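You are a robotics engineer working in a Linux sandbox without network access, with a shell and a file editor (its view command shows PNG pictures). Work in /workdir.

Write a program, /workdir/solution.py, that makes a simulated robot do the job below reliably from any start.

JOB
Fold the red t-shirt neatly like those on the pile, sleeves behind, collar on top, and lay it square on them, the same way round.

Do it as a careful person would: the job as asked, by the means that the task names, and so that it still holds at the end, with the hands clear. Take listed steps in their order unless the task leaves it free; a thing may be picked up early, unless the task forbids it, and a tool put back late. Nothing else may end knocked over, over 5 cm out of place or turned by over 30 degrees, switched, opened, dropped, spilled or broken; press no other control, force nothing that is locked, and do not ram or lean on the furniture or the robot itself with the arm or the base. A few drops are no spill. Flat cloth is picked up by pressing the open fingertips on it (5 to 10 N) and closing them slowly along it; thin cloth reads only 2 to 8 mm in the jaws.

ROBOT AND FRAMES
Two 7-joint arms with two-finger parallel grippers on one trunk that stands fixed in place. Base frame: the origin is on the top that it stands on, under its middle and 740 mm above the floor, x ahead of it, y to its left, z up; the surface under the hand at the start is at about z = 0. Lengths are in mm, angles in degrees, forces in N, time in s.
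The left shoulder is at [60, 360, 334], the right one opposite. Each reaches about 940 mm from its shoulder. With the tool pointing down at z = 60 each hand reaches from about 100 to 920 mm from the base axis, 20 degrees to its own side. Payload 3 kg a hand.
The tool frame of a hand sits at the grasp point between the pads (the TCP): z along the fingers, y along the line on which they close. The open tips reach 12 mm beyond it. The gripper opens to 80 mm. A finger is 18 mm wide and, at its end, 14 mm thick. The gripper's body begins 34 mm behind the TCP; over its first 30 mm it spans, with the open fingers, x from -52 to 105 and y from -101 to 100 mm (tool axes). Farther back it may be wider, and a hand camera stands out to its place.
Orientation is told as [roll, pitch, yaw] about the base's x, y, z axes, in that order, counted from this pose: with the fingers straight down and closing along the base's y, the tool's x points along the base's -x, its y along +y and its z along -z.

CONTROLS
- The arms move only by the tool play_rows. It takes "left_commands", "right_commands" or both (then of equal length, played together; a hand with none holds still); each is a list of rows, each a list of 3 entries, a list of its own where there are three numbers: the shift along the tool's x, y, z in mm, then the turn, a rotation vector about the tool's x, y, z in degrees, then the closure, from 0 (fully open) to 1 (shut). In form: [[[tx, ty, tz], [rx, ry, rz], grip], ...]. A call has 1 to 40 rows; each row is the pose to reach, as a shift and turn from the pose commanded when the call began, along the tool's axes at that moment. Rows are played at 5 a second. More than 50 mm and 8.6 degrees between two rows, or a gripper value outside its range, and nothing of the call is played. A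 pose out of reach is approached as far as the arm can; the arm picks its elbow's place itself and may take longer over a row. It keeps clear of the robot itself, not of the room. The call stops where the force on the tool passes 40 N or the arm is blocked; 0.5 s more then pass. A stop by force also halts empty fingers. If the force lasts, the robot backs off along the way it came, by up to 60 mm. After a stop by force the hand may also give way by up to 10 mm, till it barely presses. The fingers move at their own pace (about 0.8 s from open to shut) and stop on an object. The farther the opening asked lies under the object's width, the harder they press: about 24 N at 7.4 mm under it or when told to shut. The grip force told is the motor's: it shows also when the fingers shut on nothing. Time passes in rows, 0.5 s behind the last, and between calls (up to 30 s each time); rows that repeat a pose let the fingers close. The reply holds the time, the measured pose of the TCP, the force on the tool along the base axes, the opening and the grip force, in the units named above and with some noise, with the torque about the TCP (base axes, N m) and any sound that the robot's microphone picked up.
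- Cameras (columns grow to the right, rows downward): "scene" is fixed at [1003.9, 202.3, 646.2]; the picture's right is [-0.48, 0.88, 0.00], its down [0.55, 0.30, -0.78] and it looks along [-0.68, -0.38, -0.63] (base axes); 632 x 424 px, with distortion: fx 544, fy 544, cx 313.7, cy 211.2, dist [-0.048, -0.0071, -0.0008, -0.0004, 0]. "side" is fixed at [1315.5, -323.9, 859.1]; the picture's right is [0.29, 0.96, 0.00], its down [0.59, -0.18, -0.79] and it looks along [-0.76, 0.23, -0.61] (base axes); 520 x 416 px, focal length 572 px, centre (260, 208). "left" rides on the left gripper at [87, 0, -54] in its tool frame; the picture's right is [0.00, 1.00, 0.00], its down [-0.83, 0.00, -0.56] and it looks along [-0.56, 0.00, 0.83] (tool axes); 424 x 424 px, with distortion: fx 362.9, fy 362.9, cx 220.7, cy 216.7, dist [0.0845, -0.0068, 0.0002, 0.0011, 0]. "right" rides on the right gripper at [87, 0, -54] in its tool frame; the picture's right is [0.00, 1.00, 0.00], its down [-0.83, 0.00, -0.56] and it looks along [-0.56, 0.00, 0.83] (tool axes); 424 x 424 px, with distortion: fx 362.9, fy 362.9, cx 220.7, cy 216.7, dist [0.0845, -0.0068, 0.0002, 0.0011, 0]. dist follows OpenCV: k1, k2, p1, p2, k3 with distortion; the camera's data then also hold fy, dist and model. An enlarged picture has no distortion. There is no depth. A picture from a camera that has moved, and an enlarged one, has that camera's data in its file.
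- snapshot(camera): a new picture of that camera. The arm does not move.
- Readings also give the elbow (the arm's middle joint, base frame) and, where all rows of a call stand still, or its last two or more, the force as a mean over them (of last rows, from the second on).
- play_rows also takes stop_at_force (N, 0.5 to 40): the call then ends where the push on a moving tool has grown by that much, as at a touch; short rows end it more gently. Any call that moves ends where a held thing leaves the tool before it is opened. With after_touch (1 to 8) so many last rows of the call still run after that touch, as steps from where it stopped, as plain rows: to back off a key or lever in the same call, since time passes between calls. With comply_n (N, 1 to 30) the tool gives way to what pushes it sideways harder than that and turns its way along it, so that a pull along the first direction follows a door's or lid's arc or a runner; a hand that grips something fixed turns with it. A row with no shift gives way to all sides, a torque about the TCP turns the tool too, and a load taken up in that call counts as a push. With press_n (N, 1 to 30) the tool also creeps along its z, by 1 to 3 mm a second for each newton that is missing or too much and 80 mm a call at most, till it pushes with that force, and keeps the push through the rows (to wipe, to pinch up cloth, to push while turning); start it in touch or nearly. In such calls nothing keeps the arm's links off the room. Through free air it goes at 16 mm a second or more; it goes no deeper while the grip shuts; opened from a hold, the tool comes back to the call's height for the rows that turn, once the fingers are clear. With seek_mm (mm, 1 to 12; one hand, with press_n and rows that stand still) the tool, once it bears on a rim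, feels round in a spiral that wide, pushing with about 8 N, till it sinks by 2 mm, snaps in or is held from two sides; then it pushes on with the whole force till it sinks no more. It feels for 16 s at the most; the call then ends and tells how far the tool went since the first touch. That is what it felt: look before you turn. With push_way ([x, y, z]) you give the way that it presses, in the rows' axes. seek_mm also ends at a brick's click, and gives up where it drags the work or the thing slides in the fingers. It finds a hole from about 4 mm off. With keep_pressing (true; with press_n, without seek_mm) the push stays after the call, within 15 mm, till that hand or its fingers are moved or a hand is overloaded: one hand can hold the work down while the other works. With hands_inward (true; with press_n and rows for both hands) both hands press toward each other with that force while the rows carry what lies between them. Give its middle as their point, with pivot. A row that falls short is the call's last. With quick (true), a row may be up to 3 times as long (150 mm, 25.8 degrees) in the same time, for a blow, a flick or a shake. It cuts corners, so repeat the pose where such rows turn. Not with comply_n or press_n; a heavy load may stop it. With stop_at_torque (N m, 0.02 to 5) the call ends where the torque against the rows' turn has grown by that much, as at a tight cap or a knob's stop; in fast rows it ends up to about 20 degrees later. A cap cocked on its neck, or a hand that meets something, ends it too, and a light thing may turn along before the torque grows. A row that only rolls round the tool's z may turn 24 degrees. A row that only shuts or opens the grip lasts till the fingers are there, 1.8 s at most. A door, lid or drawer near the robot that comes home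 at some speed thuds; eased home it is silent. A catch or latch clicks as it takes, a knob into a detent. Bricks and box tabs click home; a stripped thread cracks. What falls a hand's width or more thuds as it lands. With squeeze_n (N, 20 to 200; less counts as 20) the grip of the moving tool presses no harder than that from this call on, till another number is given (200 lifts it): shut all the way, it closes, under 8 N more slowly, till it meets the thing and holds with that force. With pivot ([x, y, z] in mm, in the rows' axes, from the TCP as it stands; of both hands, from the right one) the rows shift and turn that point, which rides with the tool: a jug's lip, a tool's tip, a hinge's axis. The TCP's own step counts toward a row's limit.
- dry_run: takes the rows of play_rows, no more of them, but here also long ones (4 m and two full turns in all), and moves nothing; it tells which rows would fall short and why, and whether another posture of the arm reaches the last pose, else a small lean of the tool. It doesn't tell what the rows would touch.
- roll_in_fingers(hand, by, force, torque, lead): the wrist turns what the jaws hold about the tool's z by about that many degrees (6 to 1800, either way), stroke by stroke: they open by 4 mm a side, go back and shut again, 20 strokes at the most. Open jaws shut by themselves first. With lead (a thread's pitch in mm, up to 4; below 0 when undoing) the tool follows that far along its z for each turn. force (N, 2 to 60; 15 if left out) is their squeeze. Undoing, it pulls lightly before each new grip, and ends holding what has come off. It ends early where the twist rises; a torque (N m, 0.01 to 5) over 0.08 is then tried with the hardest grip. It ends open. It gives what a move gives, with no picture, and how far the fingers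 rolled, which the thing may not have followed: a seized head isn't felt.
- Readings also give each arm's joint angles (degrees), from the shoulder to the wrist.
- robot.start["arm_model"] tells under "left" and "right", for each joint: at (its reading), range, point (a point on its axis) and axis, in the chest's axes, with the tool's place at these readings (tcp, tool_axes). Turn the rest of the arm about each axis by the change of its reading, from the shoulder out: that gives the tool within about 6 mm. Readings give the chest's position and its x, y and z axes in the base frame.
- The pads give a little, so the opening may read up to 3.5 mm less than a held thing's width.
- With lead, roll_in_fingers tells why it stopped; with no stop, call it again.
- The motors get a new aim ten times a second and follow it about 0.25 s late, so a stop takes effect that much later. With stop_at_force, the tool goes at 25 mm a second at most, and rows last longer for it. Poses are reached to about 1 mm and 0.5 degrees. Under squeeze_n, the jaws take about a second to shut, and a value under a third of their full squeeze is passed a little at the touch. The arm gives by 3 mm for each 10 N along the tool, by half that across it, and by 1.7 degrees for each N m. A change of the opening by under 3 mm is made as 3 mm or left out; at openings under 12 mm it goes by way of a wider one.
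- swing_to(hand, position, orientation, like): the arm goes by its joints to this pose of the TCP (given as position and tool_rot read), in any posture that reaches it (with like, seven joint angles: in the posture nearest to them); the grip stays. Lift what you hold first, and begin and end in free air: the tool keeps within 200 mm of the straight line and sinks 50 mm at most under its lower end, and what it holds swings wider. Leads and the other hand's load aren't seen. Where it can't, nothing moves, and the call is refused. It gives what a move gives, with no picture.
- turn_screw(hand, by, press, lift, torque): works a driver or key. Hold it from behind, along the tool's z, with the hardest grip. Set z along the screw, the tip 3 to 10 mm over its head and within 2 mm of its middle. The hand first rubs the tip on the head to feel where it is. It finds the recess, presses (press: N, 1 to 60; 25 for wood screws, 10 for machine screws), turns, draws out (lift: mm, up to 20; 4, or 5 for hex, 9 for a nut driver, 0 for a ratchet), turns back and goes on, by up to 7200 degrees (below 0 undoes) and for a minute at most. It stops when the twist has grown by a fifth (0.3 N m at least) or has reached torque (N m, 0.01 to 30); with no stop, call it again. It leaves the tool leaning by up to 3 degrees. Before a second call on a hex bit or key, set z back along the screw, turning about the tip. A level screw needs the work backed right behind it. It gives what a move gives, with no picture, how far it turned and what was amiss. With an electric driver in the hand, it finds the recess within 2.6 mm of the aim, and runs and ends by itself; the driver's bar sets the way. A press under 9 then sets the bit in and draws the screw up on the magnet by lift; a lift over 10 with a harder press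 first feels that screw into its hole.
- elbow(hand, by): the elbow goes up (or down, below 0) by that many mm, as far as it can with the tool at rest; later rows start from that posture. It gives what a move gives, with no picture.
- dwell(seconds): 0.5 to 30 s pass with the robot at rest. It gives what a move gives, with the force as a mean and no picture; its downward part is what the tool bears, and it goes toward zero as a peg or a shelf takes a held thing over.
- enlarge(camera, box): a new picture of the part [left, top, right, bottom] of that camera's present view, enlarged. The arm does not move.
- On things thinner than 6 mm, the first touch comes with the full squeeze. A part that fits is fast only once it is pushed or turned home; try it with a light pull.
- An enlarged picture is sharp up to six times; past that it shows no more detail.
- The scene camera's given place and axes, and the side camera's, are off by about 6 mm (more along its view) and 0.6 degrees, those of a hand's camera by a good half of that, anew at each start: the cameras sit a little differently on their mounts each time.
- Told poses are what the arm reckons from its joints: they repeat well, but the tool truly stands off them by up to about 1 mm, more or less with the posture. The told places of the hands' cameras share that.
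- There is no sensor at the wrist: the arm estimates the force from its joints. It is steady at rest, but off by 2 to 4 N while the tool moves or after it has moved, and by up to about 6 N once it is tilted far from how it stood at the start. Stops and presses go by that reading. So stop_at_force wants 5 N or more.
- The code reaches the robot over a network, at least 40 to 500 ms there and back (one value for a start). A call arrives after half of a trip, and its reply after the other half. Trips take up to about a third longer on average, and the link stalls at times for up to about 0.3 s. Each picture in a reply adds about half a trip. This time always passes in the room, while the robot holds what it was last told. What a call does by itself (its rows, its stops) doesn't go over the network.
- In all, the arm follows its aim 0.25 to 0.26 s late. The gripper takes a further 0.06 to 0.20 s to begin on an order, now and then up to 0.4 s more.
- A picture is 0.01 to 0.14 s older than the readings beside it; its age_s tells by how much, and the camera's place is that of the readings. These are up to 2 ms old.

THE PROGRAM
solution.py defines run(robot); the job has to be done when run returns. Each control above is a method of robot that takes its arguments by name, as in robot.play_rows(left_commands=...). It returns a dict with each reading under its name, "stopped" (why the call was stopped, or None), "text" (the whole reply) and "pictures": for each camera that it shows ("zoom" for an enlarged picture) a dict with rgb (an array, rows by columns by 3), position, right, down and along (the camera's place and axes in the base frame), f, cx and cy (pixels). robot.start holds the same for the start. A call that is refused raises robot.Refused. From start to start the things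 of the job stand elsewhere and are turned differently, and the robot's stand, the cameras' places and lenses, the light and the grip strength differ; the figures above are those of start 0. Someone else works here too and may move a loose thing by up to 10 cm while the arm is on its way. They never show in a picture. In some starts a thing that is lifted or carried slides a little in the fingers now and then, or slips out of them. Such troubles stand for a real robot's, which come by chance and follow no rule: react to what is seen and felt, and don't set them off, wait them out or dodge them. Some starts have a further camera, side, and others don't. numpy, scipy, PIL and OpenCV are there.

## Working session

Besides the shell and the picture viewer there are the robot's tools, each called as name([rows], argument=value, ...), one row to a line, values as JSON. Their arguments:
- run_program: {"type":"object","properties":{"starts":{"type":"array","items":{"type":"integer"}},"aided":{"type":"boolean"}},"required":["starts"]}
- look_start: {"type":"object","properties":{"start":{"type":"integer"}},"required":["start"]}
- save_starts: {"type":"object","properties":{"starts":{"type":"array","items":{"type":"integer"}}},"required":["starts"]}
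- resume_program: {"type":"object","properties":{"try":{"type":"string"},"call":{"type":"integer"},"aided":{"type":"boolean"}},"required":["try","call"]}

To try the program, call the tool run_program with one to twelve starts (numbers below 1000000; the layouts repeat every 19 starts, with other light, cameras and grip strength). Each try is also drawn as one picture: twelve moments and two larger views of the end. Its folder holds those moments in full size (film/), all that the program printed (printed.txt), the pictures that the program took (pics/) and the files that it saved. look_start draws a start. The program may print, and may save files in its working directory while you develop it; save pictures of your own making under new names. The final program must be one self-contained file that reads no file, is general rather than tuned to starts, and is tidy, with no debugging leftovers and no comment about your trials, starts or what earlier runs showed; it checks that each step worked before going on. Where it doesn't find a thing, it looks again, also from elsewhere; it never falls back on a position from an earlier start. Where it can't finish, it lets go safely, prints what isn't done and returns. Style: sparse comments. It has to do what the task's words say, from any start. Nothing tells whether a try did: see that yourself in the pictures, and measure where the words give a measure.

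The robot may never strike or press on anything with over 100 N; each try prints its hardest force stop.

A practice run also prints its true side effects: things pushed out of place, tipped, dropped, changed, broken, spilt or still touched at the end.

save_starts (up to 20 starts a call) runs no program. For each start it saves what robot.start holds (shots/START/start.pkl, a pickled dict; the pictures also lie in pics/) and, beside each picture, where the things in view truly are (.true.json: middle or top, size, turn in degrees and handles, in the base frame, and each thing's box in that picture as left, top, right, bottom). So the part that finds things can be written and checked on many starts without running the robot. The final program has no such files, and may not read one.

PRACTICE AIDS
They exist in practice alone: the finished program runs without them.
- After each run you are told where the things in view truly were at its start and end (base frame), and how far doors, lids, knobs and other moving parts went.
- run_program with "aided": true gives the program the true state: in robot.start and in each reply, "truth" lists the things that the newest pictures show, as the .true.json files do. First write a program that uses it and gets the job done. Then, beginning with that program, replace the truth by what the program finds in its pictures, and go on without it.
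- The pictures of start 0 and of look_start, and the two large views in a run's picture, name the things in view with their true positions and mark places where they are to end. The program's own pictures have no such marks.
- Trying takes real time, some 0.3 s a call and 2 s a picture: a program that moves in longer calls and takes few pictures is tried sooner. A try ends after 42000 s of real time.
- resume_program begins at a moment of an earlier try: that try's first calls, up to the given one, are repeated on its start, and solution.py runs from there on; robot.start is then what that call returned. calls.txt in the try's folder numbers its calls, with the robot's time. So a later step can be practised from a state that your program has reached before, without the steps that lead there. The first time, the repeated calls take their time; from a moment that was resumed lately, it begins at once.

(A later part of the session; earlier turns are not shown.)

```bash
cd /workdir; cat src/p7_job.py; cat src/dbg.py src/exp.py
```

```text
class Job:
    def __init__(self, robot):
        self.hands = Hands(robot)
        self.eyes = Eyes(robot, self.hands)
        self.size = None

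    def measure(self, angle, height=480.0, level=12.0):
        """The folded shirt, turned about by that angle; once the motif shows, it marks the end away from the collar."""
        view = self.eyes.find("shirt", height, level)
        if area(view.chest()) > 1000:
            angle = heading(GRID[view.shirt].mean(0) - GRID[view.chest()].mean(0))
        return view, Packet(view.shirt, angle)

    def side_tracks(self, mask, fit, side, gap):
        """Tracks that fold one side in by its hem corner and its sleeve."""
        half, tracks = self.size[0] / 2 - 6, []
        for up, inset in ((fit.ends(mask, side * 135)[0] + 26, 1), (CUFF_TOP[1] - 3, 7)):
            other, reach = abs(fit.sides(mask, up))[::side]
            if reach < 135:
                raise Untidy("a side of the shirt slipped while it was folded")
            crease = half - np.clip(other - half, 0, 8) * (other < 135)
            grip, loop = reach - gap - inset, np.interp(reach, [175, 240], [-4, 16])
            tracks.append(fold_track(fit, (side * grip, up), (side * (2 * crease + loop - grip), up), gap, 24))
        return tracks

    def fold_sides(self, view, fit):
        for side in (1, -1):
            for gap in (28, 36, 44):
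                self.hands.carry(self.side_tracks(view.shirt, fit, side, gap), gap, 120)
                view = self.eyes.find("shirt", 600, 8)
                fit = refit(view.shirt, fit)
                if max(abs(fit.sides(view.shirt, up))[::side][1] for up in range(50, 400, 40)) < self.size[0] / 2 + 32:
                    break
            else:
                raise Untidy("a side of the shirt could not be folded in")
        return Packet(view.shirt, fit.angle)

    def check_strip(self, strip):
        if abs(strip.size[0] - self.size[0]) > 27 or abs(strip.size[1] - COLLAR[1] + 10) > 30 or strip.fullness < 0.82:
            raise Untidy("the sides are not folded straight")

    def make_room(self, strip):
        """Slides the strip a little, if need be, to where both hands can fold it."""
        self.check_strip(strip)
        if halving_room(strip[None], True) > 5:
            return strip
        x, y, turn = (v.ravel() for v in np.mgrid[-100:101:25, -100:101:25, -24:25:8])
        frames = Frame(Frame(strip.middle + np.c_[x, y], strip.angle + turn).place([0, -strip.size[1] / 2]), strip.angle + turn)
        clear = sample(self.eyes.clearance, frames[:, None].place(rim_of(strip.local(strip.corners))), -99).min(1)
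        best = (np.minimum(np.minimum(halving_room(frames, True), clear + 10), 20) - np.hypot(x, y) / 30 - abs(turn) / 5).argmax()
        if x[best] or y[best] or turn[best]:
            strip = self.slide(strip, strip.middle + [x[best], y[best]], frames.angle[best], 600)[1]
            self.check_strip(strip)
        return strip

    def half_tracks(self, strip, gap):
        """Tracks that fold the collar end over the hem, the shoulders held a little apart."""
        mask, top = strip.mask, strip.size[1]
        crease = top - self.size[1] - 6
        high, low = strip.sides(mask, top - 50), strip.sides(mask, 40)
        tracks = []
        for side in (-1, 1):
            x = high.mean() + side * max(68, np.ptp(high) / 2 - 17)
            grip = strip.ends(mask, x)[1] - gap - 3
            tracks.append(fold_track(strip, (x, grip), (x + 3 * side + low.mean() - high.mean(), 2 * crease - grip - 2), gap, 33))
        return tracks

    def checked(self, view, packet):
        """The packet, if it is as large as those on the pile, square, and shows the collar and the chest in the middle."""
        chest = view.chest()
        if (abs(packet.size - self.size).max() > 18 or packet.fullness < 0.855 or packet.bulge() > 11 or not packet.shows_collar()
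                or area(chest) < 1000 or abs(packet.local(middle_of(chest))[0]) > 20):
            raise Untidy("the folded shirt is not neat")
        return packet

    def halve(self, strip):
        for gap in (30, 38, 46):
            strip = self.make_room(strip)
            if self.hands.carry(self.half_tracks(strip, gap), gap, 150):
                self.eyes.places["shirt"] = strip.place([0, self.size[1] / 2])
            view, packet = self.measure(strip.angle + 180)
            if packet.size[1] < 0.9 * strip.size[1]:
                return self.checked(view, packet)
            strip = Packet(view.shirt, strip.angle)
        raise Untidy("the shirt could not be folded in half")

    def slide(self, packet, middle, angle, height=480.0):
        if self.hands.slide(slide_track(self.eyes.clearance, packet, middle, angle), 9):
            self.eyes.places["shirt"] = middle
        return self.measure(angle, height)

    def line_up(self, packet):
        """Slides the packet behind the pile's collar end, turned like the pile."""
        for _ in range(5):
            pile = self.eyes.measure_pile()
            middle = pile.place([0, pile.size[1] + 50 + packet.size[1] / 2])
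            off = abs(pile.local(packet.middle) - pile.local(middle))
            if off[0] < 12 and off[1] < 25 and abs(wrap(packet.angle - pile.angle)) < 5:
                return packet
            packet = self.checked(*self.slide(packet, middle, pile.angle))
        raise Untidy("the folded shirt could not be lined up with the pile")

    def stack(self, packet):
        for bite in (24, 30, 36):
            packet, pile = self.line_up(packet), self.eyes.pile
            if self.hands.carry([drag_track(packet, pile, bite, bite + 10)], bite + 10, 120):
                self.eyes.places["shirt"] = pile.middle
                return
            view, packet = self.measure(pile.angle)
            if length(packet.middle - pile.middle) < self.size[1]:
                return
            self.checked(view, packet)
        raise Untidy("the folded shirt could not be picked up")

    def square_up(self):
        """Nudges the shirt on the pile till their edges agree."""
        pile = self.eyes.pile
        for tolerance in (10, 12, 14, 16):
            view, packet = self.measure(pile.angle, 480, PILE_TOP + 12)
            self.checked(view, packet)
            middle = pile.middle + 3 * pile.up + pile.overhang(View(view.picture, PILE_TOP - 8).pile_rim)
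            shift, turn = middle - packet.middle, wrap(pile.angle - packet.angle)
            if length(shift) < tolerance and abs(turn) < 0.4 * tolerance:
                return
            if length(shift) > 70:
                break
            z = PILE_TOP + TOUCH + 2
            self.hands.slide(np.linspace(waypoint(packet.middle, z, packet.angle), waypoint(middle + 5 * unit(shift), z, packet.angle + turn), 4), 5)
        raise Untidy("the shirt does not lie square on the pile")

    def work(self, attempts=5):
        self.eyes.calibrate()
        self.eyes.survey()
        self.size = self.eyes.measure_pile().size + ROUNDED_EDGES
        for left in reversed(range(attempts)):
            try:
                strip = self.fold_sides(*Spreader(self.eyes, self.hands).spread_out())
                self.stack(self.halve(strip))
                return self.square_up()
            except Untidy:
                if not left:
                    raise

    def withdraw(self):
        hands = self.hands
        with contextlib.suppress(hands.robot.Refused):
            if min(pose[GAP] for pose in hands.pose.values()) < 20:
                hands.play({h: [changed(pose, gap=max(pose[GAP], 30))] for h, pose in hands.pose.items()})
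            hands.travel({})


def run(robot):
    job = Job(robot)
    try:
        job.work()
    except (Failed, robot.Refused) as reason:
        print(f"Not done: the red shirt does not lie neatly folded on the pile ({reason}).")
    finally:
        job.withdraw()

import os, pickle, json, time, sys, traceback
T0 = time.time()
LOG = open('log.txt', 'a')
SEQ = [0]
def tru(r, name='red t'):
    t = [t for t in r.get('truth', []) if name in t['name']]
    return t[0] if t else None
def log(*a):
    print(*a, file=LOG, flush=True)
def ri(v):
    return None if v is None else np.round(np.array(v, float)).astype(int).tolist()
class Spy:
    def __init__(self, robot):
        self.r, self.start, self.Refused, self.n, self.last, self.clock = robot, robot.start, robot.Refused, 0, robot.start, 0
        if 'left_elbow' not in self.start: self.start = robot.dwell(seconds=0.5)
    def __getattr__(self, name):
        def call(**kw):
            try:
                r = getattr(self.r, name)(**kw)
            except self.Refused as e:
                log(' !! refused', name, str(e)[:200]); raise
            self.n += 1
            self.last = r
            if name == 'snapshot': self.eye = kw['camera']
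            if 'left_position' in r and name not in ('snapshot', 'enlarge'):
                self.clock = r['clock']
                f = sys._getframe(1)
                while f.f_code.co_name in ('play', 'follow', 'lift_elbows'): f = f.f_back
                extra = [l for l in r['text'].split('\n') if not l.startswith(('left_', 'right_', 'clock', 'chest', 'left joints', 'right joints', 'stops so'))]
                hs = [h for h in HANDS if h + '_commands' in kw or kw.get('hand') == h]
                log(f" #{self.n} {f.f_code.co_name} {'n%d' % len(kw[hs[0] + '_commands']) if name == 'play_rows' else name + str(ri(r[hs[0] + '_elbow']))} R{time.time() - T0:.0f} t{r['clock']}", *[f"{h[0]}{ri(r[h + '_position'][:2])} z{r[h + '_position'][2]} w{r[h + '_grip_width']} F{r[h + '_ft_force'][2]:.0f}" for h in hs], ('!!' if name != 'elbow' else '') + str(extra) if extra else '')
                with open('full.jsonl', 'a') as o: o.write(json.dumps({'n': self.n, **{k: v for k, v in r.items() if k.startswith(('left_', 'right_', 'clock'))}}) + '\n')
            return r
        return call
LAST = {}
def draw(tag, tracks=()):
    view = LAST['view']
    im = cv2.resize(np.ascontiguousarray(view.rgb[:, :, ::-1]), None, fx=2, fy=2)
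    px = lambda p: np.round((np.asarray(p)[..., :2] - ORIGIN)[..., ::-1] / CELL * 2).astype(np.int32)
    t = LAST['truth']
    if t:
        for n, q in zip(['H1', 'H2', 'S2', 'S1', 'N'], t['own_corners'] + [t['neck']]):
            cv2.circle(im, tuple(map(int, px(q))), 3, (0, 255, 255), -1)
            cv2.putText(im, n, tuple(map(int, px(q))), 0, 0.7, (0, 255, 255), 2)
    for q in tracks:
        cv2.polylines(im, [px(q)], False, (255, 255, 255), 1); cv2.circle(im, tuple(map(int, px(q[0]))), 9, (255, 255, 255), 3)
    x, y = px(middle_of(view.shirt if area(view.shirt) > 8000 and 'pile' not in tag else view.seen))
    im = cv2.copyMakeBorder(im, 320, 320, 320, 320, 0)[y:y + 640, x:x + 640]
    if LAST.get('file'): os.remove(LAST['file'])
    LAST['file'] = f'v{SEQ[0]:02d}_{tag}.jpg'
    cv2.imwrite(LAST['file'], im)
BUDGET = [1e9]
SP = []
class Spreader(Spreader):
    def __init__(self, *a):
        super().__init__(*a); SP[:] = [self]
    def lay_flat(self, name, points, stretch, flip, short):
        t = time.time(); p = super().lay_flat(name, points, stretch, flip, short)
        log('   lay', name, 'flip' * int(flip), short, bool(p), f'{time.time() - t:.0f}s')
        return p
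class Untidy(Untidy):
    def __init__(self, why):
        super().__init__(why); log(' !! UNTIDY', why)
class Eyes(Eyes):
    def look(self, target, height=650.0, level=4.0):
        view = super().look(target, height, level)
        SEQ[0] += 1
        r = self.robot.last
        LAST.update(view=view, truth=tru(r), file=None)
        pickle.dump({'pic': view.picture, 'truth': tru(r), 'all': r.get('truth'), 'level': level, 'free': np.packbits(self.free), 'released': self.arms.released, 'history': list(SP[0].history if SP else []), 'call': self.robot.n, 'errors': self.errors, 'places': dict(self.places)}, open(f'o{SEQ[0]:02d}.pkl', 'wb'))
        f = sys._getframe(1)
        tag = f.f_locals.get('name', 'x') if f.f_code.co_name == 'find' else f.f_code.co_name
        draw(tag)
        b = tru(r, 'blue t')
        log('== look', SEQ[0], tag, f'call{self.robot.n} t{self.robot.clock:.0f}', *([tru(r)['lies_open'], tru(r)['top_z']] if tru(r) else []), *(['blue', ri(b['centre']), b['yaw']] if b and level > 20 else []))
        return view
class Hands(Hands):
    def carry(self, tracks, *a, **k):
        f = sys._getframe(1)
        tag = f.f_locals.get('name', f.f_code.co_name)
        if f.f_code.co_name == 'spread_out' and self.robot.clock > BUDGET[0]: raise Failed('budget')
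        margin, paths = assign_hands(tracks)
        log('>> carry', tag, round(float(margin)), {h[0]: ri(p[[0, -2], :5]) for h, p in paths.items()})
        draw(tag, tracks)
        ok = super().carry(tracks, *a, **k)
        if not ok: log(' !! carry failed')
        return ok
    def slide(self, path, force):
        log('>> slide', ri(path[[0, -1]]))
        ok = super().slide(path, force)
        if not ok: log(' !! slide failed')
        return ok
class Job(Job):
    def __init__(self, robot):
        self.robot = Spy(robot)
        START[0] = robot.start
        super().__init__(self.robot)
    def measure(self, *a, **k):
        view, p = super().measure(*a, **k)
        log('   measured', ri(p.middle), ri(p.angle), ri(p.size), round(p.fullness, 3), 'bulge', round(p.bulge()), p.shows_collar(), area(view.chest()), [ri(p.sides(view.shirt, y * p.size[1])) for y in (0.08, 0.35, 0.6, 0.85)])
        if sys._getframe(1).f_code.co_name in ('halve', 'square_up'): self.oblique(p.middle, 'packet')
        return view, p
    def side_tracks(self, mask, fit, side, gap):
        log('   side', side, ri(fit.origin), ri(fit.angle), [ri(fit.sides(mask, y)) for y in (35, 130, 250, 337, 385)])
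        return super().side_tracks(mask, fit, side, gap)
    def check_strip(self, p):
        log('   strip', ri(p.middle), ri(p.angle), ri(p.size), round(p.fullness, 3), [ri(p.sides(p.mask, y)) for y in (25, 130, 250, 327, 375)])
        super().check_strip(p)
    def work(self):
        try:
            super().work(); log('DONE')
        except BaseException:
            log(' !! ' + traceback.format_exc()[-900:]); raise
    def oblique(self, point, tag):
        for cam in ('side', 'scene'):
            p = START[0]['pictures'].get(cam)
            if p is None: continue
            u, v = project(p, [*point, 30]); h = 190 * p['f'] / length(np.r_[point, 30] - p['position'])
            H, W = p['rgb'].shape[:2]; h = min(h, 200)
            if not (0 < u < W and 0 < v < H): continue
            u, v = np.clip(u, h, W - h), np.clip(v, h, H - h)
            z = self.robot.enlarge(camera=cam, box=ri([u - h, v - h, u + h, v + h]))['pictures']['zoom']
            cv2.imwrite(f's{SEQ[0]:02d}_{tag}_{cam}.jpg', z['rgb'][:, :, ::-1])
START = [None]
BUDGET[0] = 520
```

```bash
cd /workdir; cat src/p2_vision.py src/p3_shirt.py
```

```text
# Pictures are redrawn as seen from straight above, on a grid over the table.
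CELL = 2.0
ORIGIN = np.array([-200.0, -900.0])
GRID = np.dstack(np.mgrid[0:600, 0:900]) * CELL + ORIGIN
LEAST_AREA = 8000.0


def project(picture, points):
    rays = np.asarray(points, float) - picture["position"]
    depth = rays @ picture["along"]
    depth = np.where(depth > 1, depth, np.nan)
    x, y = rays @ picture["right"] / depth, rays @ picture["down"] / depth
    k1, k2, p1, p2, k3 = picture.get("dist", np.zeros(5))
    r = np.where(x * x + y * y < 1.5, x * x + y * y, np.nan)
    x, y = x * k + 2 * p1 * x * y + p2 * (r + 2 * x * x), y * k + p1 * (r + 2 * y * y) + 2 * p2 * x * y
    return np.stack([picture["f"] * x + picture["cx"], picture.get("fy", picture["f"]) * y + picture["cy"]], -1)


def sample(layer, points, outside=0.0):
    cells = np.moveaxis((np.asarray(points, float)[..., None, :2] - ORIGIN) / CELL, -1, 0)
    return ndimage.map_coordinates(np.asarray(layer, np.float32), cells, order=1, cval=outside)[..., 0]


def morph(mask, operation, size):
    cells = int(size / CELL) | 1
    disc = cv2.getStructuringElement(cv2.MORPH_ELLIPSE, (cells, cells))
    return cv2.morphologyEx(mask.astype(np.uint8), operation, disc) > 0


def largest(mask):
    labels, count = ndimage.label(mask)
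    return labels == 1 + np.argmax(np.bincount(labels.ravel())[1:]) if count else mask


def depth_in(mask):
    """Distance (mm) to the mask's border, negative outside."""
    inside, outside = (cv2.distanceTransform(m.astype(np.uint8), cv2.DIST_L2, 5) for m in (mask, ~mask))
    return np.where(mask, inside - 0.5, 0.5 - outside) * CELL


def area(mask):
    return mask.sum() * CELL ** 2


def resampled(polygon, spacing):
    closed = np.vstack([polygon, polygon[:1]])
    at = np.r_[0, np.cumsum(length(np.diff(closed, axis=0)))]
    count = int(at[-1] / spacing)
    marks = (np.arange(count) + 0.5) * at[-1] / count
    points = np.stack([np.interp(marks, at, column) for column in closed.T], 1)
    tangents = unit(np.roll(points, -1, 0) - np.roll(points, 1, 0))
    sense = np.sign(cv2.contourArea(points.astype(np.float32), True))
    return points, sense * tangents[:, ::-1] * [1, -1]


def outline(mask, spacing=4.0):
    """Points along the mask's border and their outward normals."""
    contours, _ = cv2.findContours(mask.astype(np.uint8), cv2.RETR_EXTERNAL, cv2.CHAIN_APPROX_NONE)
    border = max(contours, key=len)[:, 0, ::-1] * CELL + ORIGIN
    points, normals = resampled(ndimage.gaussian_filter1d(border, 1.5, axis=0, mode="wrap"), spacing)
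    return points + normals * CELL / 2, normals


def middle_of(mask):
    return (GRID[mask].min(0) + GRID[mask].max(0)) / 2


def tips(mask):
    """Corners of the outline, and the share of cloth round each (small for a sharp one)."""
    border = outline(mask)[0]
    disc = cv2.getStructuringElement(cv2.MORPH_ELLIPSE, (51, 51)).astype(np.float32)
    fullness = sample(cv2.filter2D(mask.astype(np.float32), -1, disc / disc.sum()), border)
    corner = (fullness == ndimage.minimum_filter1d(fullness, 21, mode="wrap")) & (fullness < max(0.40, fullness.min() + 0.03))
    return border[corner], fullness[corner]


def inward(mask, tip):
    cells = GRID[mask]
    return unit(cells[length(cells - tip) < 45].mean(0) - tip)


def well_inside(mask, points, depth=14.0):
    """The nearest points that lie that deep in the mask."""
    cells = GRID[depth_in(mask) >= depth]
    return cells[cKDTree(cells).query(points)[1]] if len(cells) else points


class View:
    """A hand camera's picture mapped onto a level plane, and the things told apart in it by colour."""

    def __init__(self, picture, level=4.0):
        self.picture = picture
        rgb = np.ascontiguousarray(picture["rgb"])
        pixels = project(picture, np.dstack([GRID, np.full(GRID.shape[:2], level)]))
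        u, v = np.moveaxis(np.nan_to_num(pixels, nan=-9).astype(np.float32) - 0.5, -1, 0)
        self.rgb = cv2.remap(rgb, u, v, cv2.INTER_LINEAR)
        u, v = u / (rgb.shape[1] - 1), v / (rgb.shape[0] - 1)
        fingers = (v > 0.71) & (abs(u - 0.5) > 0.27)
        self.seen = (u > 0) & (u < 1) & (v > 0) & (v < 1) & ~fingers
        r, g, b = np.moveaxis(np.log(cv2.GaussianBlur(self.rgb.astype(np.float32), (0, 0), 0.6) + 6), -1, 0)
        warm, yellow = r - g, g - b
        red = self.seen & (warm - yellow > 0.27) & (warm > 0.4)
        self.wood = self.seen & ~red & (warm + yellow > 0.43) & (yellow - warm < 0.4)
        cloth = red & morph(largest(morph(red, cv2.MORPH_OPEN, 10)), cv2.MORPH_DILATE, 10)
        self.motif = morph(morph(cloth, cv2.MORPH_CLOSE, 110) & self.seen & ~red & ~self.wood, cv2.MORPH_OPEN, 6)
        self.shirt = ndimage.binary_fill_holes(morph(cloth | self.motif, cv2.MORPH_CLOSE, 6))
        cool = self.seen & (warm < -0.04) & ~self.shirt
        self.pile = ndimage.binary_fill_holes(largest(morph(cool, cv2.MORPH_OPEN, 22)))
        self.pile_rim = largest(morph(cool & (warm + yellow < -0.15), cv2.MORPH_OPEN, 6) | morph(self.shirt, cv2.MORPH_DILATE, 14)) & cool

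    def shows_all(self, mask):
        return area(mask) > LEAST_AREA and self.seen[morph(mask, cv2.MORPH_DILATE, 10)].all()

    def chest(self, inset=4.0):
        return self.motif & (depth_in(self.shirt) > inset)

    def face_up(self):
        return area(self.chest(30)) > 500


def aiming_error(first, second):
    """Shift (px) of a camera's true centre, from two views straight down that differ by a turn about the vertical."""
    window = np.clip(depth_in(first.seen & second.seen) / 60 - 0.5, 0, 1)
    colours = [np.log(view.rgb.astype(np.float32) + 6) for view in (first, second)]
    details = [(cv2.GaussianBlur(c, (0, 0), 1) - cv2.GaussianBlur(c, (0, 0), 4)) * window[..., None] for c in colours]
    a, b = ((d - 0.8 * d.mean(-1, keepdims=True)).astype(np.float32) for d in details)
    match = cv2.resize(cv2.matchTemplate(b, a[20:-20, 20:-20], cv2.TM_CCORR_NORMED), None, fx=9, fy=9, interpolation=cv2.INTER_CUBIC)
    if match.max() < 0.4:
        return np.zeros(2)
    shift = (np.array(np.unravel_index(match.argmax(), match.shape)) - len(match) // 2) * CELL / 9
    turn = np.transpose([np.subtract(second.picture[axis], first.picture[axis])[:2] for axis in ("right", "down")])
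    return np.linalg.solve(turn, shift) * first.picture["f"] / first.picture["position"][Z]


# The flat shirt: across and up from the middle of its hem, in mm.
HEM, ARMPIT, CUFF_LOW, CUFF_TOP, SEAM, NECK, COLLAR, NAPE = HALF_PATTERN = np.array(
    [[158, 0], [159, 255], [204, 243], [249, 340], [137, 401], [63, 429], [52, 437], [20, 427]], float)
MIRROR = np.array([-1.0, 1.0])
PATTERN = np.vstack([HALF_PATTERN, HALF_PATTERN[::-1] * MIRROR])
EDGE, EDGE_NORMALS = resampled(PATTERN, 8.0)
# From above, the pile looks this much smaller than it is.
ROUNDED_EDGES = np.array([8.0, 11.0])


class Frame:
    """Place and direction of a shirt on the table; angle is the way from hem to collar."""

    def __init__(self, origin, angle):
        self.origin, self.angle = np.asarray(origin, float), angle
        self.up, self.across = way(angle), way(np.asarray(angle) - 90)

    def __getitem__(self, index):
        return Frame(self.origin[index], np.asarray(self.angle)[index])

    def place(self, points):
        points = np.asarray(points, float)
        return self.origin + points[..., :1] * self.across + points[..., 1:2] * self.up

    def local(self, points):
        shift = np.asarray(points)[..., :2] - self.origin
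        return np.stack([shift @ self.across, shift @ self.up], -1)

    def sides(self, mask, up):
        """Where the mask begins and ends across, that far up."""
        cells = self.local(GRID[mask])
        return np.percentile(cells[np.argsort(abs(cells[:, 1] - up))[:400], 0], [0, 100])

    def ends(self, mask, across):
        """Where the mask begins and ends lengthwise, that far across."""
        return Frame(self.origin, self.angle + 90).sides(mask, -across)


class Shape:
    def __init__(self, mask):
        self.border, self.normals = outline(mask)
        self.tree, self.depth = cKDTree(self.border), depth_in(mask)


class Fit(Frame):
    """The pattern laid on the part of an outline that follows it."""

    def __init__(self, shape, origin, angle):
        border, normals = shape.border, shape.normals
        for reach in (16, 12, 9, 7, 7):
            super().__init__(origin, angle)
            edge = self.place(EDGE)
            distance, nearest = shape.tree.query(edge)
            facing = (normals[nearest] * (self.place(EDGE_NORMALS) - origin)).sum(1) > 0.85
            use = facing & (distance < reach)
            if use.sum() < 8:
                break
            middle, n = edge[use].mean(0), normals[nearest[use]]
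            arms = edge[use] - middle
            system = np.c_[n, (arms[:, 0] * n[:, 1] - arms[:, 1] * n[:, 0]) / 100]
            error = ((border[nearest[use]] - edge[use]) * n).sum(1)
            step = np.linalg.solve(system.T @ system + 0.5 * np.eye(3), system.T @ error)
            angle = angle + np.degrees(step[2] / 100)
            origin = Frame(middle + step[:2], angle).place(-self.local(middle))
        self.on_edge = facing & (distance < 10)
        self.cover = sample(shape.depth, edge, -99)
        self.score = (facing * np.exp(-(distance / 7) ** 2)).mean()

    def shows(self, point, radius):
        """Share of the pattern's edge round that point, or its mirror image if less, which lies on the outline."""
        return min(self.on_edge[length(EDGE - np.multiply(point, side)) < radius].mean() for side in (1, MIRROR))

    def shows_hem(self):
        corners = self.shows(HEM, 60)
        return self.shows([0, 0], 100) > 0.5 and corners > 0.7 and self.score > 0.33 or self.shows([158, 90], 80) > 0.8 and self.score > 0.42

    def shoulder_reach(self, side):
        """How far out from the collar the outline follows that shoulder."""
        shoulder = (EDGE[:, 1] > SEAM[1] - 10) & (side * EDGE[:, 0] > NECK[0])
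        return abs(EDGE[shoulder & ~self.on_edge, 0]).min(initial=SEAM[0] + 14) - 14


def fit_pattern(mask):
    shape = Shape(mask)
    border, normals, middle = shape.border, shape.normals, shape.border.mean(0)
    centre = np.array([0, COLLAR[1] / 2])
    peaks = []
    for angle in range(0, 360, 3):
        turned = Frame([0, 0], angle)
        i, j = np.nonzero(normals @ turned.place(EDGE_NORMALS).T > 0.97)
        shifts = border[i] - middle - turned.place(EDGE - centre)[j]
        votes = np.histogram2d(*shifts.T, bins=100, range=[[-300, 300]] * 2)[0]
        votes = cv2.GaussianBlur(votes, (0, 0), 1.0)
        cell = np.array(np.unravel_index(votes.argmax(), votes.shape))
        peaks.append((votes.max(), angle, middle + cell * 6 - 297 - turned.place(centre)))
    peaks.sort(key=lambda peak: -peak[0])
    fits = [Fit(shape, origin, angle) for _, angle, origin in peaks[:40]]
    return sorted(fits, key=lambda fit: -fit.score)


def refit(mask, fit):
    """The fit after a fold, which may have shifted the shirt."""
    near = Fit(Shape(mask), fit.origin, fit.angle)
    shifted = next((other for other in fit_pattern(mask) if abs(wrap(other.angle - fit.angle)) < 30), near)
    return shifted if shifted.score > near.score + 0.15 else near


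def hem_corners(mask, fits):
    corners = tips(mask)[0]
    for fit in fits:
        wanted = fit.place([HEM, HEM * MIRROR])
        found = corners[length(corners - wanted[:, None]).argmin(1)]
        plausible = length(found - wanted).max() < 70 and 240 < length(found[0] - found[1]) < 335
        if fit.shows_hem() or plausible and fit.score > 0.37:
            return found if plausible else wanted


def shoulder_points(mask, fits):
    for fit in fits:
        across = np.array([side * fit.shoulder_reach(side) for side in (-1, 1)])
        points = np.c_[across, np.interp(abs(across), *np.transpose([NECK, SEAM]))]
        if (fit.score > max(0.21, 0.85 * fits[0].score) and fit.shows([0, NAPE[1]], 70) > 0.55 and np.ptp(across) > 180
                and sample(mask, fit.place(points - [0, 20])).all()):
            return fit.place(points)


def lies_flat(mask, fit):
    border = fit.local(outline(mask)[0])
    beyond = np.array([-cv2.pointPolygonTest(PATTERN.astype(np.float32), point, True) for point in border.tolist()])
    body = abs(EDGE[:, 0]) < 135
    return (fit.shows([158, 125], 95) > 0.8 and fit.shows([95, 415], 50) > 0.6
            and fit.cover[body].min() > -34 and fit.cover[body & (EDGE[:, 1] > 200)].min() > -20
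            and beyond[abs(border[:, 1] - 300) > 100].max() < 16
            and min(np.ptp(fit.sides(mask, up)) for up in (50, 120, 190)) > 298
            and abs(fit.sides(mask, CUFF_TOP[1])).min() > 178)


class Packet(Frame):
    """The rectangle round a folded shirt: the origin is the middle of the end away from the collar."""

    def __init__(self, mask, angle=None):
        border, normals = outline(mask)
        turn = np.degrees(np.angle(((normals @ [1, 1j]) ** 4).sum())) / 4
        if angle is None:
            angle = turn + 90 * (np.ptp(border @ way(turn)) < np.ptp(border @ way(turn + 90)))
            along = GRID[mask] @ way(angle)
            angle += 180 * ((along > along.max() - 16).sum() > (along < along.min() + 16).sum())
        turned = Frame([0, 0], wrap(angle + wrap(turn - angle, 90)))
        low, high = turned.local(border).min(0), turned.local(border).max(0)
        super().__init__(turned.place([(low[0] + high[0]) / 2, low[1]]), turned.angle)
        self.size = high - low
        self.middle = self.place([0, self.size[1] / 2])
        self.corners = self.place(self.size * np.array([[-0.5, 0], [0.5, 0], [0.5, 1], [-0.5, 1]]))
        self.mask, self.fullness = mask, area(mask) / self.size.prod()

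    def bulge(self):
        """How far anything sticks out at a side."""
        halves = abs(np.array([self.sides(self.mask, up) for up in np.linspace(0.1, 0.85, 14) * self.size[1]]))
        return (halves.max(0) - np.median(halves, axis=0)).max()

    def shows_collar(self):
        """Whether the top end has the collar's notch in its middle."""
        left, middle, right = ([self.ends(self.mask, x + step)[1] for step in range(-20, 21, 8)] for x in (-48, 0, 48))
        return min(max(left), max(right)) > min(middle) + 2.5

    def overhang(self, mask):
        """The shift by which the rectangle has to move to cover the mask."""
        cells = np.vstack([self.local(GRID[morph(mask, cv2.MORPH_OPEN, 6)]) - [0, self.size[1] / 2], [0, 0]])
        ahead, behind = (np.maximum(far - self.size / 2 - 6, 0) for far in (cells.max(0), -cells.min(0)))
        return self.place(ahead - behind) - self.origin
```

```bash
cd /workdir; cat src/p6_spread.py; cat w/close.py w/brief.py w/lib.py
```

```text
class Spreader:
    """Opens the crumpled shirt by lifting it and laying it out, again and again."""

    def __init__(self, eyes, hands):
        self.eyes, self.hands = eyes, hands
        self.history, self.misses = [], 0

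    def choose(self, footprint, makers, afterwards):
        """The best of the makers' tracks that lays the footprint on the free table, and its middle there; or None."""
        def rate(make, frames, clear, later, fine):
            tracks = make(frames)
            reach = best_room(tracks, fine)
            rooms = np.minimum([reach, later, clear], 25)
            if not fine:
                rooms[:2] = np.maximum(rooms[:2], 15 + 0.25 * rooms[:2])
            effort = abs(tracks[0][:, -1, 3] - tracks[0][:, 0, 3]) / 30
            return rooms.min(0) + 0.3 * rooms.mean(0) - effort - 1000 * (fine & (rooms.min(0) < -7))

        frames, clear = placements(self.eyes.clearance, footprint)
        later = afterwards(frames)
        options = []
        for make in makers:
            few = np.argsort(-rate(make, frames, clear, later, False))[:80]
            scores = rate(make, frames[few], clear[few], afterwards(frames[few], fine=True), True)
            frame = frames[few[scores.argmax()]]
            options.append((scores.max(), make(frame), frame.place(footprint.mean(0))))
        score, *plan = max(options, key=lambda option: option[0])
        return plan if score > -500 else None

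    def on_table(self, points):
        return sample(self.eyes.clearance, points, -99).min() > 5

    def hang(self, point, closing, drop, level=0.0):
        for run, turns in itertools.product((drop, drop - 70, drop - 140), ((0,), (45, -45, 90))):
            footprint = np.array([[0, 40], [100, -160], [90, 90 - run], [0, -run], [-90, 90 - run], [-100, -160]], float)
            makers = [functools.partial(hang_tracks, point=point, closing=closing + wrap(turn + 50 * self.misses, 180),
                                        drop=drop, run=run, level=level) for turn in turns]
            plan = self.choose(footprint, makers, functools.partial(pinch_room, points=np.array([[0, 0], [0, -run]])))
            if plan:
                return plan

    def hang_by_tip(self, mask, tip):
        inside = inward(mask, tip)
        point = well_inside(mask, tip + (20 + 5 * self.misses + 8 * (not self.history)) * inside, 11)
        return self.on_table(point) and self.hang(point, heading(inside), 510 if self.history else 450)

    def take_off_pile(self, mask):
        pile = self.eyes.pile
        point = well_inside(mask, pile.place([0, 0.7 * pile.size[1]]), 25)
        return sample(depth_in(pile.mask), point) > 25 and self.hang(point, pile.angle + 180, 450, PILE_TOP + 10)

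    def spread(self, points, drop, foot, stretch=0.0):
        """Hangs the cloth from two points and lays it out anywhere."""
        half = (length(points[1] - points[0]) + stretch) / 2 + 10
        for run in drop + 40 * (foot > 150) - np.array([0, 60, 120]):
            footprint = np.array([[half, 40], [foot, -run], [-foot, -run], [-half, 40]])
            makers = [functools.partial(spread_tracks, points=points, drop=drop, run=run, flip=flip, stretch=stretch) for flip in (0, 1)]
            edges = 0.9 * footprint[[[0, 1], [2, 3]] if foot < 150 else [[1, 2]], :]
            plan = self.on_table(points) and self.choose(
                footprint, makers, lambda frame, fine=False: np.min([pinch_room(frame, edge, fine) for edge in edges], axis=0))
            if plan:
                return plan

    def spread_tips(self, mask, pair, drop, foot):
        points = well_inside(mask, [tip + (22 + 5 * self.misses) * inward(mask, tip) for tip in pair], 11)
        return self.spread(facing_out(points, mask), drop, foot)

    def grips(self, mask, fits):
        """Where to pinch the hem and the shoulders, if they show, and how far to stretch them; the better one first."""
        hem, shoulders, grips = hem_corners(mask, fits), shoulder_points(mask, fits), {}
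        if hem is not None:
            left, right = facing_out(hem, mask)
            edge, half = Frame((left + right) / 2, heading(right - left) - 90), length(right - left) / 2 - 17
            points = well_inside(mask, edge.place([[x, edge.ends(mask, x)[0] + 16 + 4 * self.misses] for x in (half, -half)]))
            grips["hem"] = points, np.clip(2 * (HEM[0] - 20 - half), 0, 45)
        if shoulders is not None and (self.history or fits[0].score > 0.4):
            left, right = points = facing_out(shoulders, mask)
            grips["shoulders"] = well_inside(mask, points + (20 + 4 * self.misses) * way(heading(right - left) - 90)), 0
            if length(right - left) > 230 and (self.history[-1:] == ["hem"] or lies_flat(mask, fits[0])):
                grips = dict(reversed(grips.items()))
        return {name: grip for name, grip in grips.items() if self.on_table(grip[0])
                and self.history[-3:] != [name] * 3 and (len(grips) == 1 or self.history[-2:] != [name] * 2)}

    def lay_flat(self, name, points, stretch, flip, short):
        """Holds the shirt by its hem or its shoulders and lays it where it can be folded."""
        held, turn, drop, run = (30, 180, 402, 452 - short) if name == "hem" else (372, 0, 385, 425 - short)
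        footprint = Frame([0, 0], 90 + turn).place(np.clip(PATTERN, [-195, 0], [195, 999]) - [0, held])
        footprint[:, 1] = np.maximum(footprint[:, 1] + 12 * (abs(footprint[:, 1] - 30) < 5), -run)
        make = functools.partial(spread_tracks, points=points, drop=drop, run=run, flip=flip, stretch=stretch)
        return self.choose(footprint, [make], lambda frame, fine=False: folding_room(
            Frame(Frame(frame.origin, frame.angle + turn).place([0, -held]), frame.angle + turn), fine))

    def corner_pairs(self, mask, corners, fullness):
        """Pairs of corners that may bound an edge of the shirt, other than the edge held last."""
        first, second = self.hands.released
        away = abs((corners - first) @ way(heading(second - first) + 90))
        border, pairs = outline(mask)[0], []
        for i, j in itertools.combinations(range(len(corners)), 2):
            span, depth = length(corners[i] - corners[j]), max(away[i], away[j])
            if 230 < span < 540 and depth > 0.75 * away.max():
                beside = (border - corners[i]) @ way(heading(corners[j] - corners[i]) + 90)
                slack = min(beside.max(), -beside.min()) + max(0, 300 - span)
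                pairs.append((400 * (fullness[i] + fullness[j]) + 0.4 * slack - 0.3 * depth, i, j))
        return [corners[[i, j]] for _, i, j in sorted(pairs)[:3]]

    def moves(self, view, fits):
        """Names and plans of the moves that may open the shirt further, the most promising first."""
        mask, history = view.shirt, self.history
        grips = self.grips(mask, fits)
        for (short, face_down), name in itertools.product(((0, True), (25, True), (0, False), (50, True)), grips):
            if face_down or not (view.face_up() and lies_flat(mask, fits[0])):
                yield name, self.lay_flat(name, *grips[name], view.face_up() == face_down, short)
        for name, (points, stretch) in grips.items():
            yield name, self.spread(points, 395, 160, stretch)
        corners, fullness = tips(mask)
        held = [corners[length(corners - point).argmin()] for point in self.hands.released if history]
        if len(held) == 2 and history[-2:] != ["corners"] * 2:
            for pair in self.corner_pairs(mask, corners, fullness):
                yield "corners", self.spread_tips(mask, pair, 400, 160)
        if len(held) == 1 and history != ["hang"]:
            far = corners[length(corners - held[0]).argmax()]
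            if length(far - held[0]) > 400:
                yield "ends", self.spread_tips(mask, [held[0], far], 340, 110)
        yield "hang", self.take_off_pile(mask)
        start = held[-1] if held else middle_of(view.motif if area(view.motif) > 300 else mask)
        for i in np.argsort(150 * fullness - length(corners - start)):
            yield "hang", self.hang_by_tip(mask, corners[i])

    def spread_out(self, limit=24):
        """Works till the shirt lies flat and face down where it can be folded."""
        for _ in range(limit):
            view = self.eyes.find("shirt")
            fits = fit_pattern(view.shirt)
            if lies_flat(view.shirt, fits[0]) and not view.face_up() and folding_room(fits[0][None], True) > -15:
                return view, fits[0]
            feasible = (move for move in self.moves(view, fits) if move[1])
            tried = list(itertools.islice(feasible, 1 + self.misses // 2))
            if not tried:
                raise Failed("the shirt lies out of reach")
            name, (tracks, middle) = tried[-1]
            gap = min((30 if self.history else 46) + 8 * self.misses, 60)
            if self.hands.carry(tracks, gap, 220, shake_at={"hem": 0, "hang": 2}.get(name, 4)):
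                self.history.append(name)
                self.eyes.places["shirt"], self.misses = middle, 0
            else:
                self.misses = (self.misses + 1) % 6
        raise Failed("the shirt could not be spread out")
# close.py RUN half size cols s:k s:k ...
exec(open('/workdir/w/lib.py').read())
run,half,size,cols=sys.argv[1],*map(int,sys.argv[2:5]); T=[]
for a in sys.argv[5:]:
    if '/' in a: run,a=a.split('/')
    s,k=a.split(':')
    d=glob.glob(f'/workdir/runs/{run}_*start{s}')[0] if s else glob.glob(f'/workdir/runs/{run}_*')[0]
    if k[0]=='s':
        f=sorted(glob.glob(f'{d}/{k}*.jpg')); im=cv2.resize(cv2.imread(f[0]),(size,size),interpolation=cv2.INTER_AREA) if f else np.zeros((size,size,3),np.uint8)
    else:
        o=pickle.load(open(f'{d}/o{int(k):02d}.pkl','rb')); v=View(o['pic'],o['level']); c=middle_of(v.shirt)
        im=ortho([o['pic']],(np.dstack(np.mgrid[0:size,0:size])/size-.5)*2*half+c,o['level'])
        im=np.clip(im*(185/np.median(v.rgb[v.shirt][:,0])),0,255).astype(np.uint8)
    cv2.putText(im,f'{run} {a}',(5,16),0,.5,(0,0,0),2); T.append(im)
tile(T,cols)
import sys,glob,re
for d in sorted(glob.glob(f'/workdir/runs/{sys.argv[1]}_*'),key=lambda d:int(d.split('start')[-1])):
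    out=[]; k=0
    for l in open(d+'/log.txt'):
        if l.startswith('== look'): k=l.split()[2]
        elif l.startswith('>> carry'): out.append(f"{k}{l.split()[2][:4]}")
        elif l.startswith('>> slide'): out.append(f'{k}slide')
        elif 'carry failed' in l or 'slide failed' in l: out[-1]+='X'
        elif 'left the tool' in l: out[-1]+='(slip)'
        elif 'leant' in l: out[-1]+='(LEANT)'
        elif 'passed its limit' in l: out[-1]+='(%sN)'%re.search(r'at (\d+) N',l).group(1)
        elif '!![' in l and 'out of reach' in l: out[-1]+='(r)'
        elif 'UNTIDY' in l: out.append('['+l.split('UNTIDY')[1].strip()[-22:]+']')
        elif l.startswith('DONE'): out.append('DONE')
    print(d.split('start')[-1]+':',*out)
import glob,json,sys,re,pickle
exec(''.join(open(f).read() for f in sorted(glob.glob('/workdir/src/p[0-9]*.py'))))
def loadpic(f):
    p=json.load(open(f[:-4]+'.json'))
    p={k:(np.array(v) if isinstance(v,list) else v) for k,v in p.items()}
    p['rgb']=cv2.imread(f)[:,:,::-1].copy()
    return p
def px(p,k=1): return np.round((np.asarray(p)[...,:2]-ORIGIN)[...,::-1]/CELL*k).astype(np.int32)
def tile(tiles,cols,name='/workdir/w/a.jpg'):
    tiles=list(tiles)
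    while len(tiles)%cols: tiles.append(tiles[0]*0)
    cv2.imwrite(name,np.vstack([np.hstack(tiles[i:i+cols]) for i in range(0,len(tiles),cols)]),[1,92])
def crop(im,c,half,size):
    x,y=px(c); h=int(half/CELL)
    im=cv2.copyMakeBorder(im,h,h,h,h,0)
    return cv2.resize(im[y:y+2*h,x:x+2*h],(size,size),interpolation=cv2.INTER_AREA if size<2*h else cv2.INTER_CUBIC)
def look(run,s,k): return pickle.load(open(f'/workdir/runs/{run}_start{s}/o{k:02d}.pkl','rb'))
def ortho(pics,g,z=4.0):
    g=np.dstack([g,np.full(g.shape[:2],z)]); im=None
    for p in pics:
        uv=np.nan_to_num(project(p,g),nan=-9).astype(np.float32)-.5
        r=cv2.remap(np.ascontiguousarray(p['rgb']),uv[...,0],uv[...,1],cv2.INTER_CUBIC)
        ok=(uv>1).all(-1)&(uv[...,0]<p['rgb'].shape[1]-2)&(uv[...,1]<p['rgb'].shape[0]-2)
        if im is None: im=r
        else: im[ok]=r[ok]
    return im[:,:,::-1].copy()
def job_at(run,s,k):
    o=look(run,s,k)
    class Rb: start=pickle.load(open(f'/workdir/shots/{int(s)%19}/start.pkl','rb'))
    j=Job(Rb); v=View(o['pic'],o['level'])
    j.eyes.free=np.unpackbits(o['free'])[:GRID.shape[0]*GRID.shape[1]].reshape(GRID.shape[:2])>0; j.eyes.known[:]=True
    j.eyes.places=o.get('places',{}); j.eyes.map_table(v); j.hands.released=o['released']
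    j.sp=Spreader(j.eyes,j.hands); j.sp.history=o['history']; j.size=np.array([188.,227])
    b=[t for t in (o['all'] or []) if 'blue t' in t['name']]
    F=Frame(b[0]['centre'][:2],b[0]['yaw']+90) if b else Frame(j.eyes.places['pile'],90+45*(int(s)%19 in(2,10,18)))
    j.eyes.pile=Packet((abs(F.local(GRID))<[90,108]).all(-1),F.angle)
    return j,v,o
```

```bash
cd /workdir; python3 w/brief.py 016; ls runs/016_start32 | tail -30; grep -v '^ #' runs/016_start32/log.txt | tail -22
```

```text
20: 5hang 6hang 7ends 8shou 10hem(50N) 11fold 12fold 13halv(LEANT) 15slide 17stac DONE
22: 5hang 6hang 7ends 9hem 10shou 11foldX 12fold 13foldX 14fold [re not folded straight] 16hang 17hang 18ends 20corn 21corn 22hem(66N) 24shou
24: 5hang 6hang 7ends 8shou 10hem 12fold 13fold 14halv [lded shirt is not neat] 16hang 17hang 18ends 19shou 20corn 21corn 22shou(53N) 24hem(50N) 26fold 27fold 28halv(r)(r)(r) 30slide 32stac DONE
25: 5hang 6hang(r)(r)(r)X 8hang 9ends(49N) 11corn 12corn 13shou 14hem 15fold 16fold 17halvX(r) 18halv(r)X 19halv(r)(r)X [ not be folded in half] 21hang 22hangX 23hang 24endsX 25ends
26: 5hang 6hang 7endsX 8ends 10shou 12hem(53N) 14fold 16fold 17halv 19slide 21stac [lded shirt is not neat] 23hang 24hang(r)(r)(r)X 26hang 27endsX 28ends
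27: 5hang 6hang 7shou 8hem 9fold 10fold 11halv 13slide 15stac DONE
28: 5hang 6shou 7corn 8corn 9shou 11hem 13shou 15hem 17fold 18foldX 19fold 20halvX 21halv 23slide 25stac DONE
29: 5hang 6hang 7ends(48N) 8shou 10corn 11hem 12shou 14fold 15fold(60N) 16halv [lded shirt is not neat] 18hang 19hangX 20hang 21ends 23corn 24corn(r)
32: 5hang 6hang 7ends 8corn 9shou 10hem 11fold 12foldX 13fold 14halv 16slide 18stac DONE
36: 5hang 6hang 7ends 8corn 9shou(64N) 11hem 13shou 15hem 17fold 18fold 19halv 21slide 23stac DONE
37: 5hang 6hang(51N) 7ends(48N)(r)(r) 8shou(67N) 10fold 11fold(54N) 12halvX 13halv(r)(r)(r)(r)(r)(r)(r)X(r)(r)(r) 15slide [lded shirt is not neat] 17hang 18hang 19ends 20shou(53N)
40: 5hang 6hang 7shou 9hem 11shou 13shou 15hem 17fold 18fold 19halv 21slide 23stac 24slide 25slide DONE
o15.pkl
o16.pkl
o17.pkl
o18.pkl
o19.pkl
pics
printed.txt
s15_packet_scene.jpg
s15_packet_side.jpg
s19_packet_side.jpg
solution.py
v01_survey.jpg
v02_survey.jpg
v03_survey.jpg
v04_pile.jpg
v05_hang.jpg
v06_hang.jpg
v07_ends.jpg
v08_corners.jpg
v09_shoulders.jpg
v10_hem.jpg
v11_fold_sides.jpg
v12_fold_sides.jpg
v13_fold_sides.jpg
v14_halve.jpg
v15_shirt.jpg
v16_pile.jpg
v17_shirt.jpg
v18_stack.jpg
v19_shirt.jpg
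>> carry fold_sides 32 {'r': [[614, 28, 14, 164, 0], [585, -71, 24, 164, 0]], 'l': [[338, 142, 14, -16, 0], [293, -13, 24, -16, 0]]}
== look 12 shirt call89 t238 0.72 34.0
   side -1 [612, -119] 163 [[-157, 86], [-160, 87], [-201, 76], [-212, 69], [-160, 66]]
>> carry fold_sides 31 {'r': [[548, -247, 14, -17, 0], [576, -153, 24, -17, 0]], 'l': [[234, -203, 14, -197, 0], [289, -24, 24, -197, 0]]}
 !! carry failed
== look 13 shirt call98 t280 0.71 34.0
   side -1 [615, -117] 164 [[-149, 82], [-159, 85], [-189, 77], [-196, 73], [-152, 71]]
>> carry fold_sides 32 {'r': [[555, -234, 14, -16, 0], [574, -167, 24, -16, 0]], 'l': [[244, -190, 14, -196, 0], [284, -48, 24, -196, 0]]}
== look 14 shirt call106 t304 0.49 32.0
   strip [410, -52] 164 [177, 438] 0.911 [[-80, 88], [-85, 86], [-87, 83], [-85, 81], [-82, 78]]
>> carry halve 17 {'r': [[209, -64, 14, 73, 0], [579, -172, 33, 74, -8]], 'l': [[248, 66, 14, -106, -8], [618, -35, 33, -106, -8]]}
== look 15 shirt call114 t328 0.27 38.0
   measured [546, -84] -15 [186, 226] 0.902 bulge 2 True 2740.0 [[-89, 86], [-93, 92], [-93, 92], [-92, 80]]
== look 16 pile call119 t334 0.27 38.0 blue [568, -547, 31] 1.0
>> slide [[546, -84, 14, -15], [562, -281, 14, 91]]
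== look 17 shirt call128 t352 0.27 39.0
   measured [560, -281] 90 [186, 224] 0.902 bulge 2 True 1936.0 [[-88, 84], [-92, 90], [-92, 92], [-92, 76]]
== look 18 pile call131 t356 0.27 39.0 blue [568, -547, 31] 1.0
>> carry stack 38 {'r': [[560, -386, 17, 0, 0], [568, -644, 75, 1, 0]]}
== look 19 shirt call141 t381 0.27 80.0 blue [568, -547, 31] 1.0
   measured [564, -545] 92 [189, 223] 0.89 bulge 4 True 1824.0 [[-86, 83], [-91, 91], [-91, 93], [-93, 85]]
DONE
```

```bash
cd /workdir; python3 w/close.py 016 150 380 4 32:15 32:17 32:19 32:s19 27:12 27:14 27:16 27:s16 20:14 20:16 20:18 20:s18
```

```text
(no output)
```

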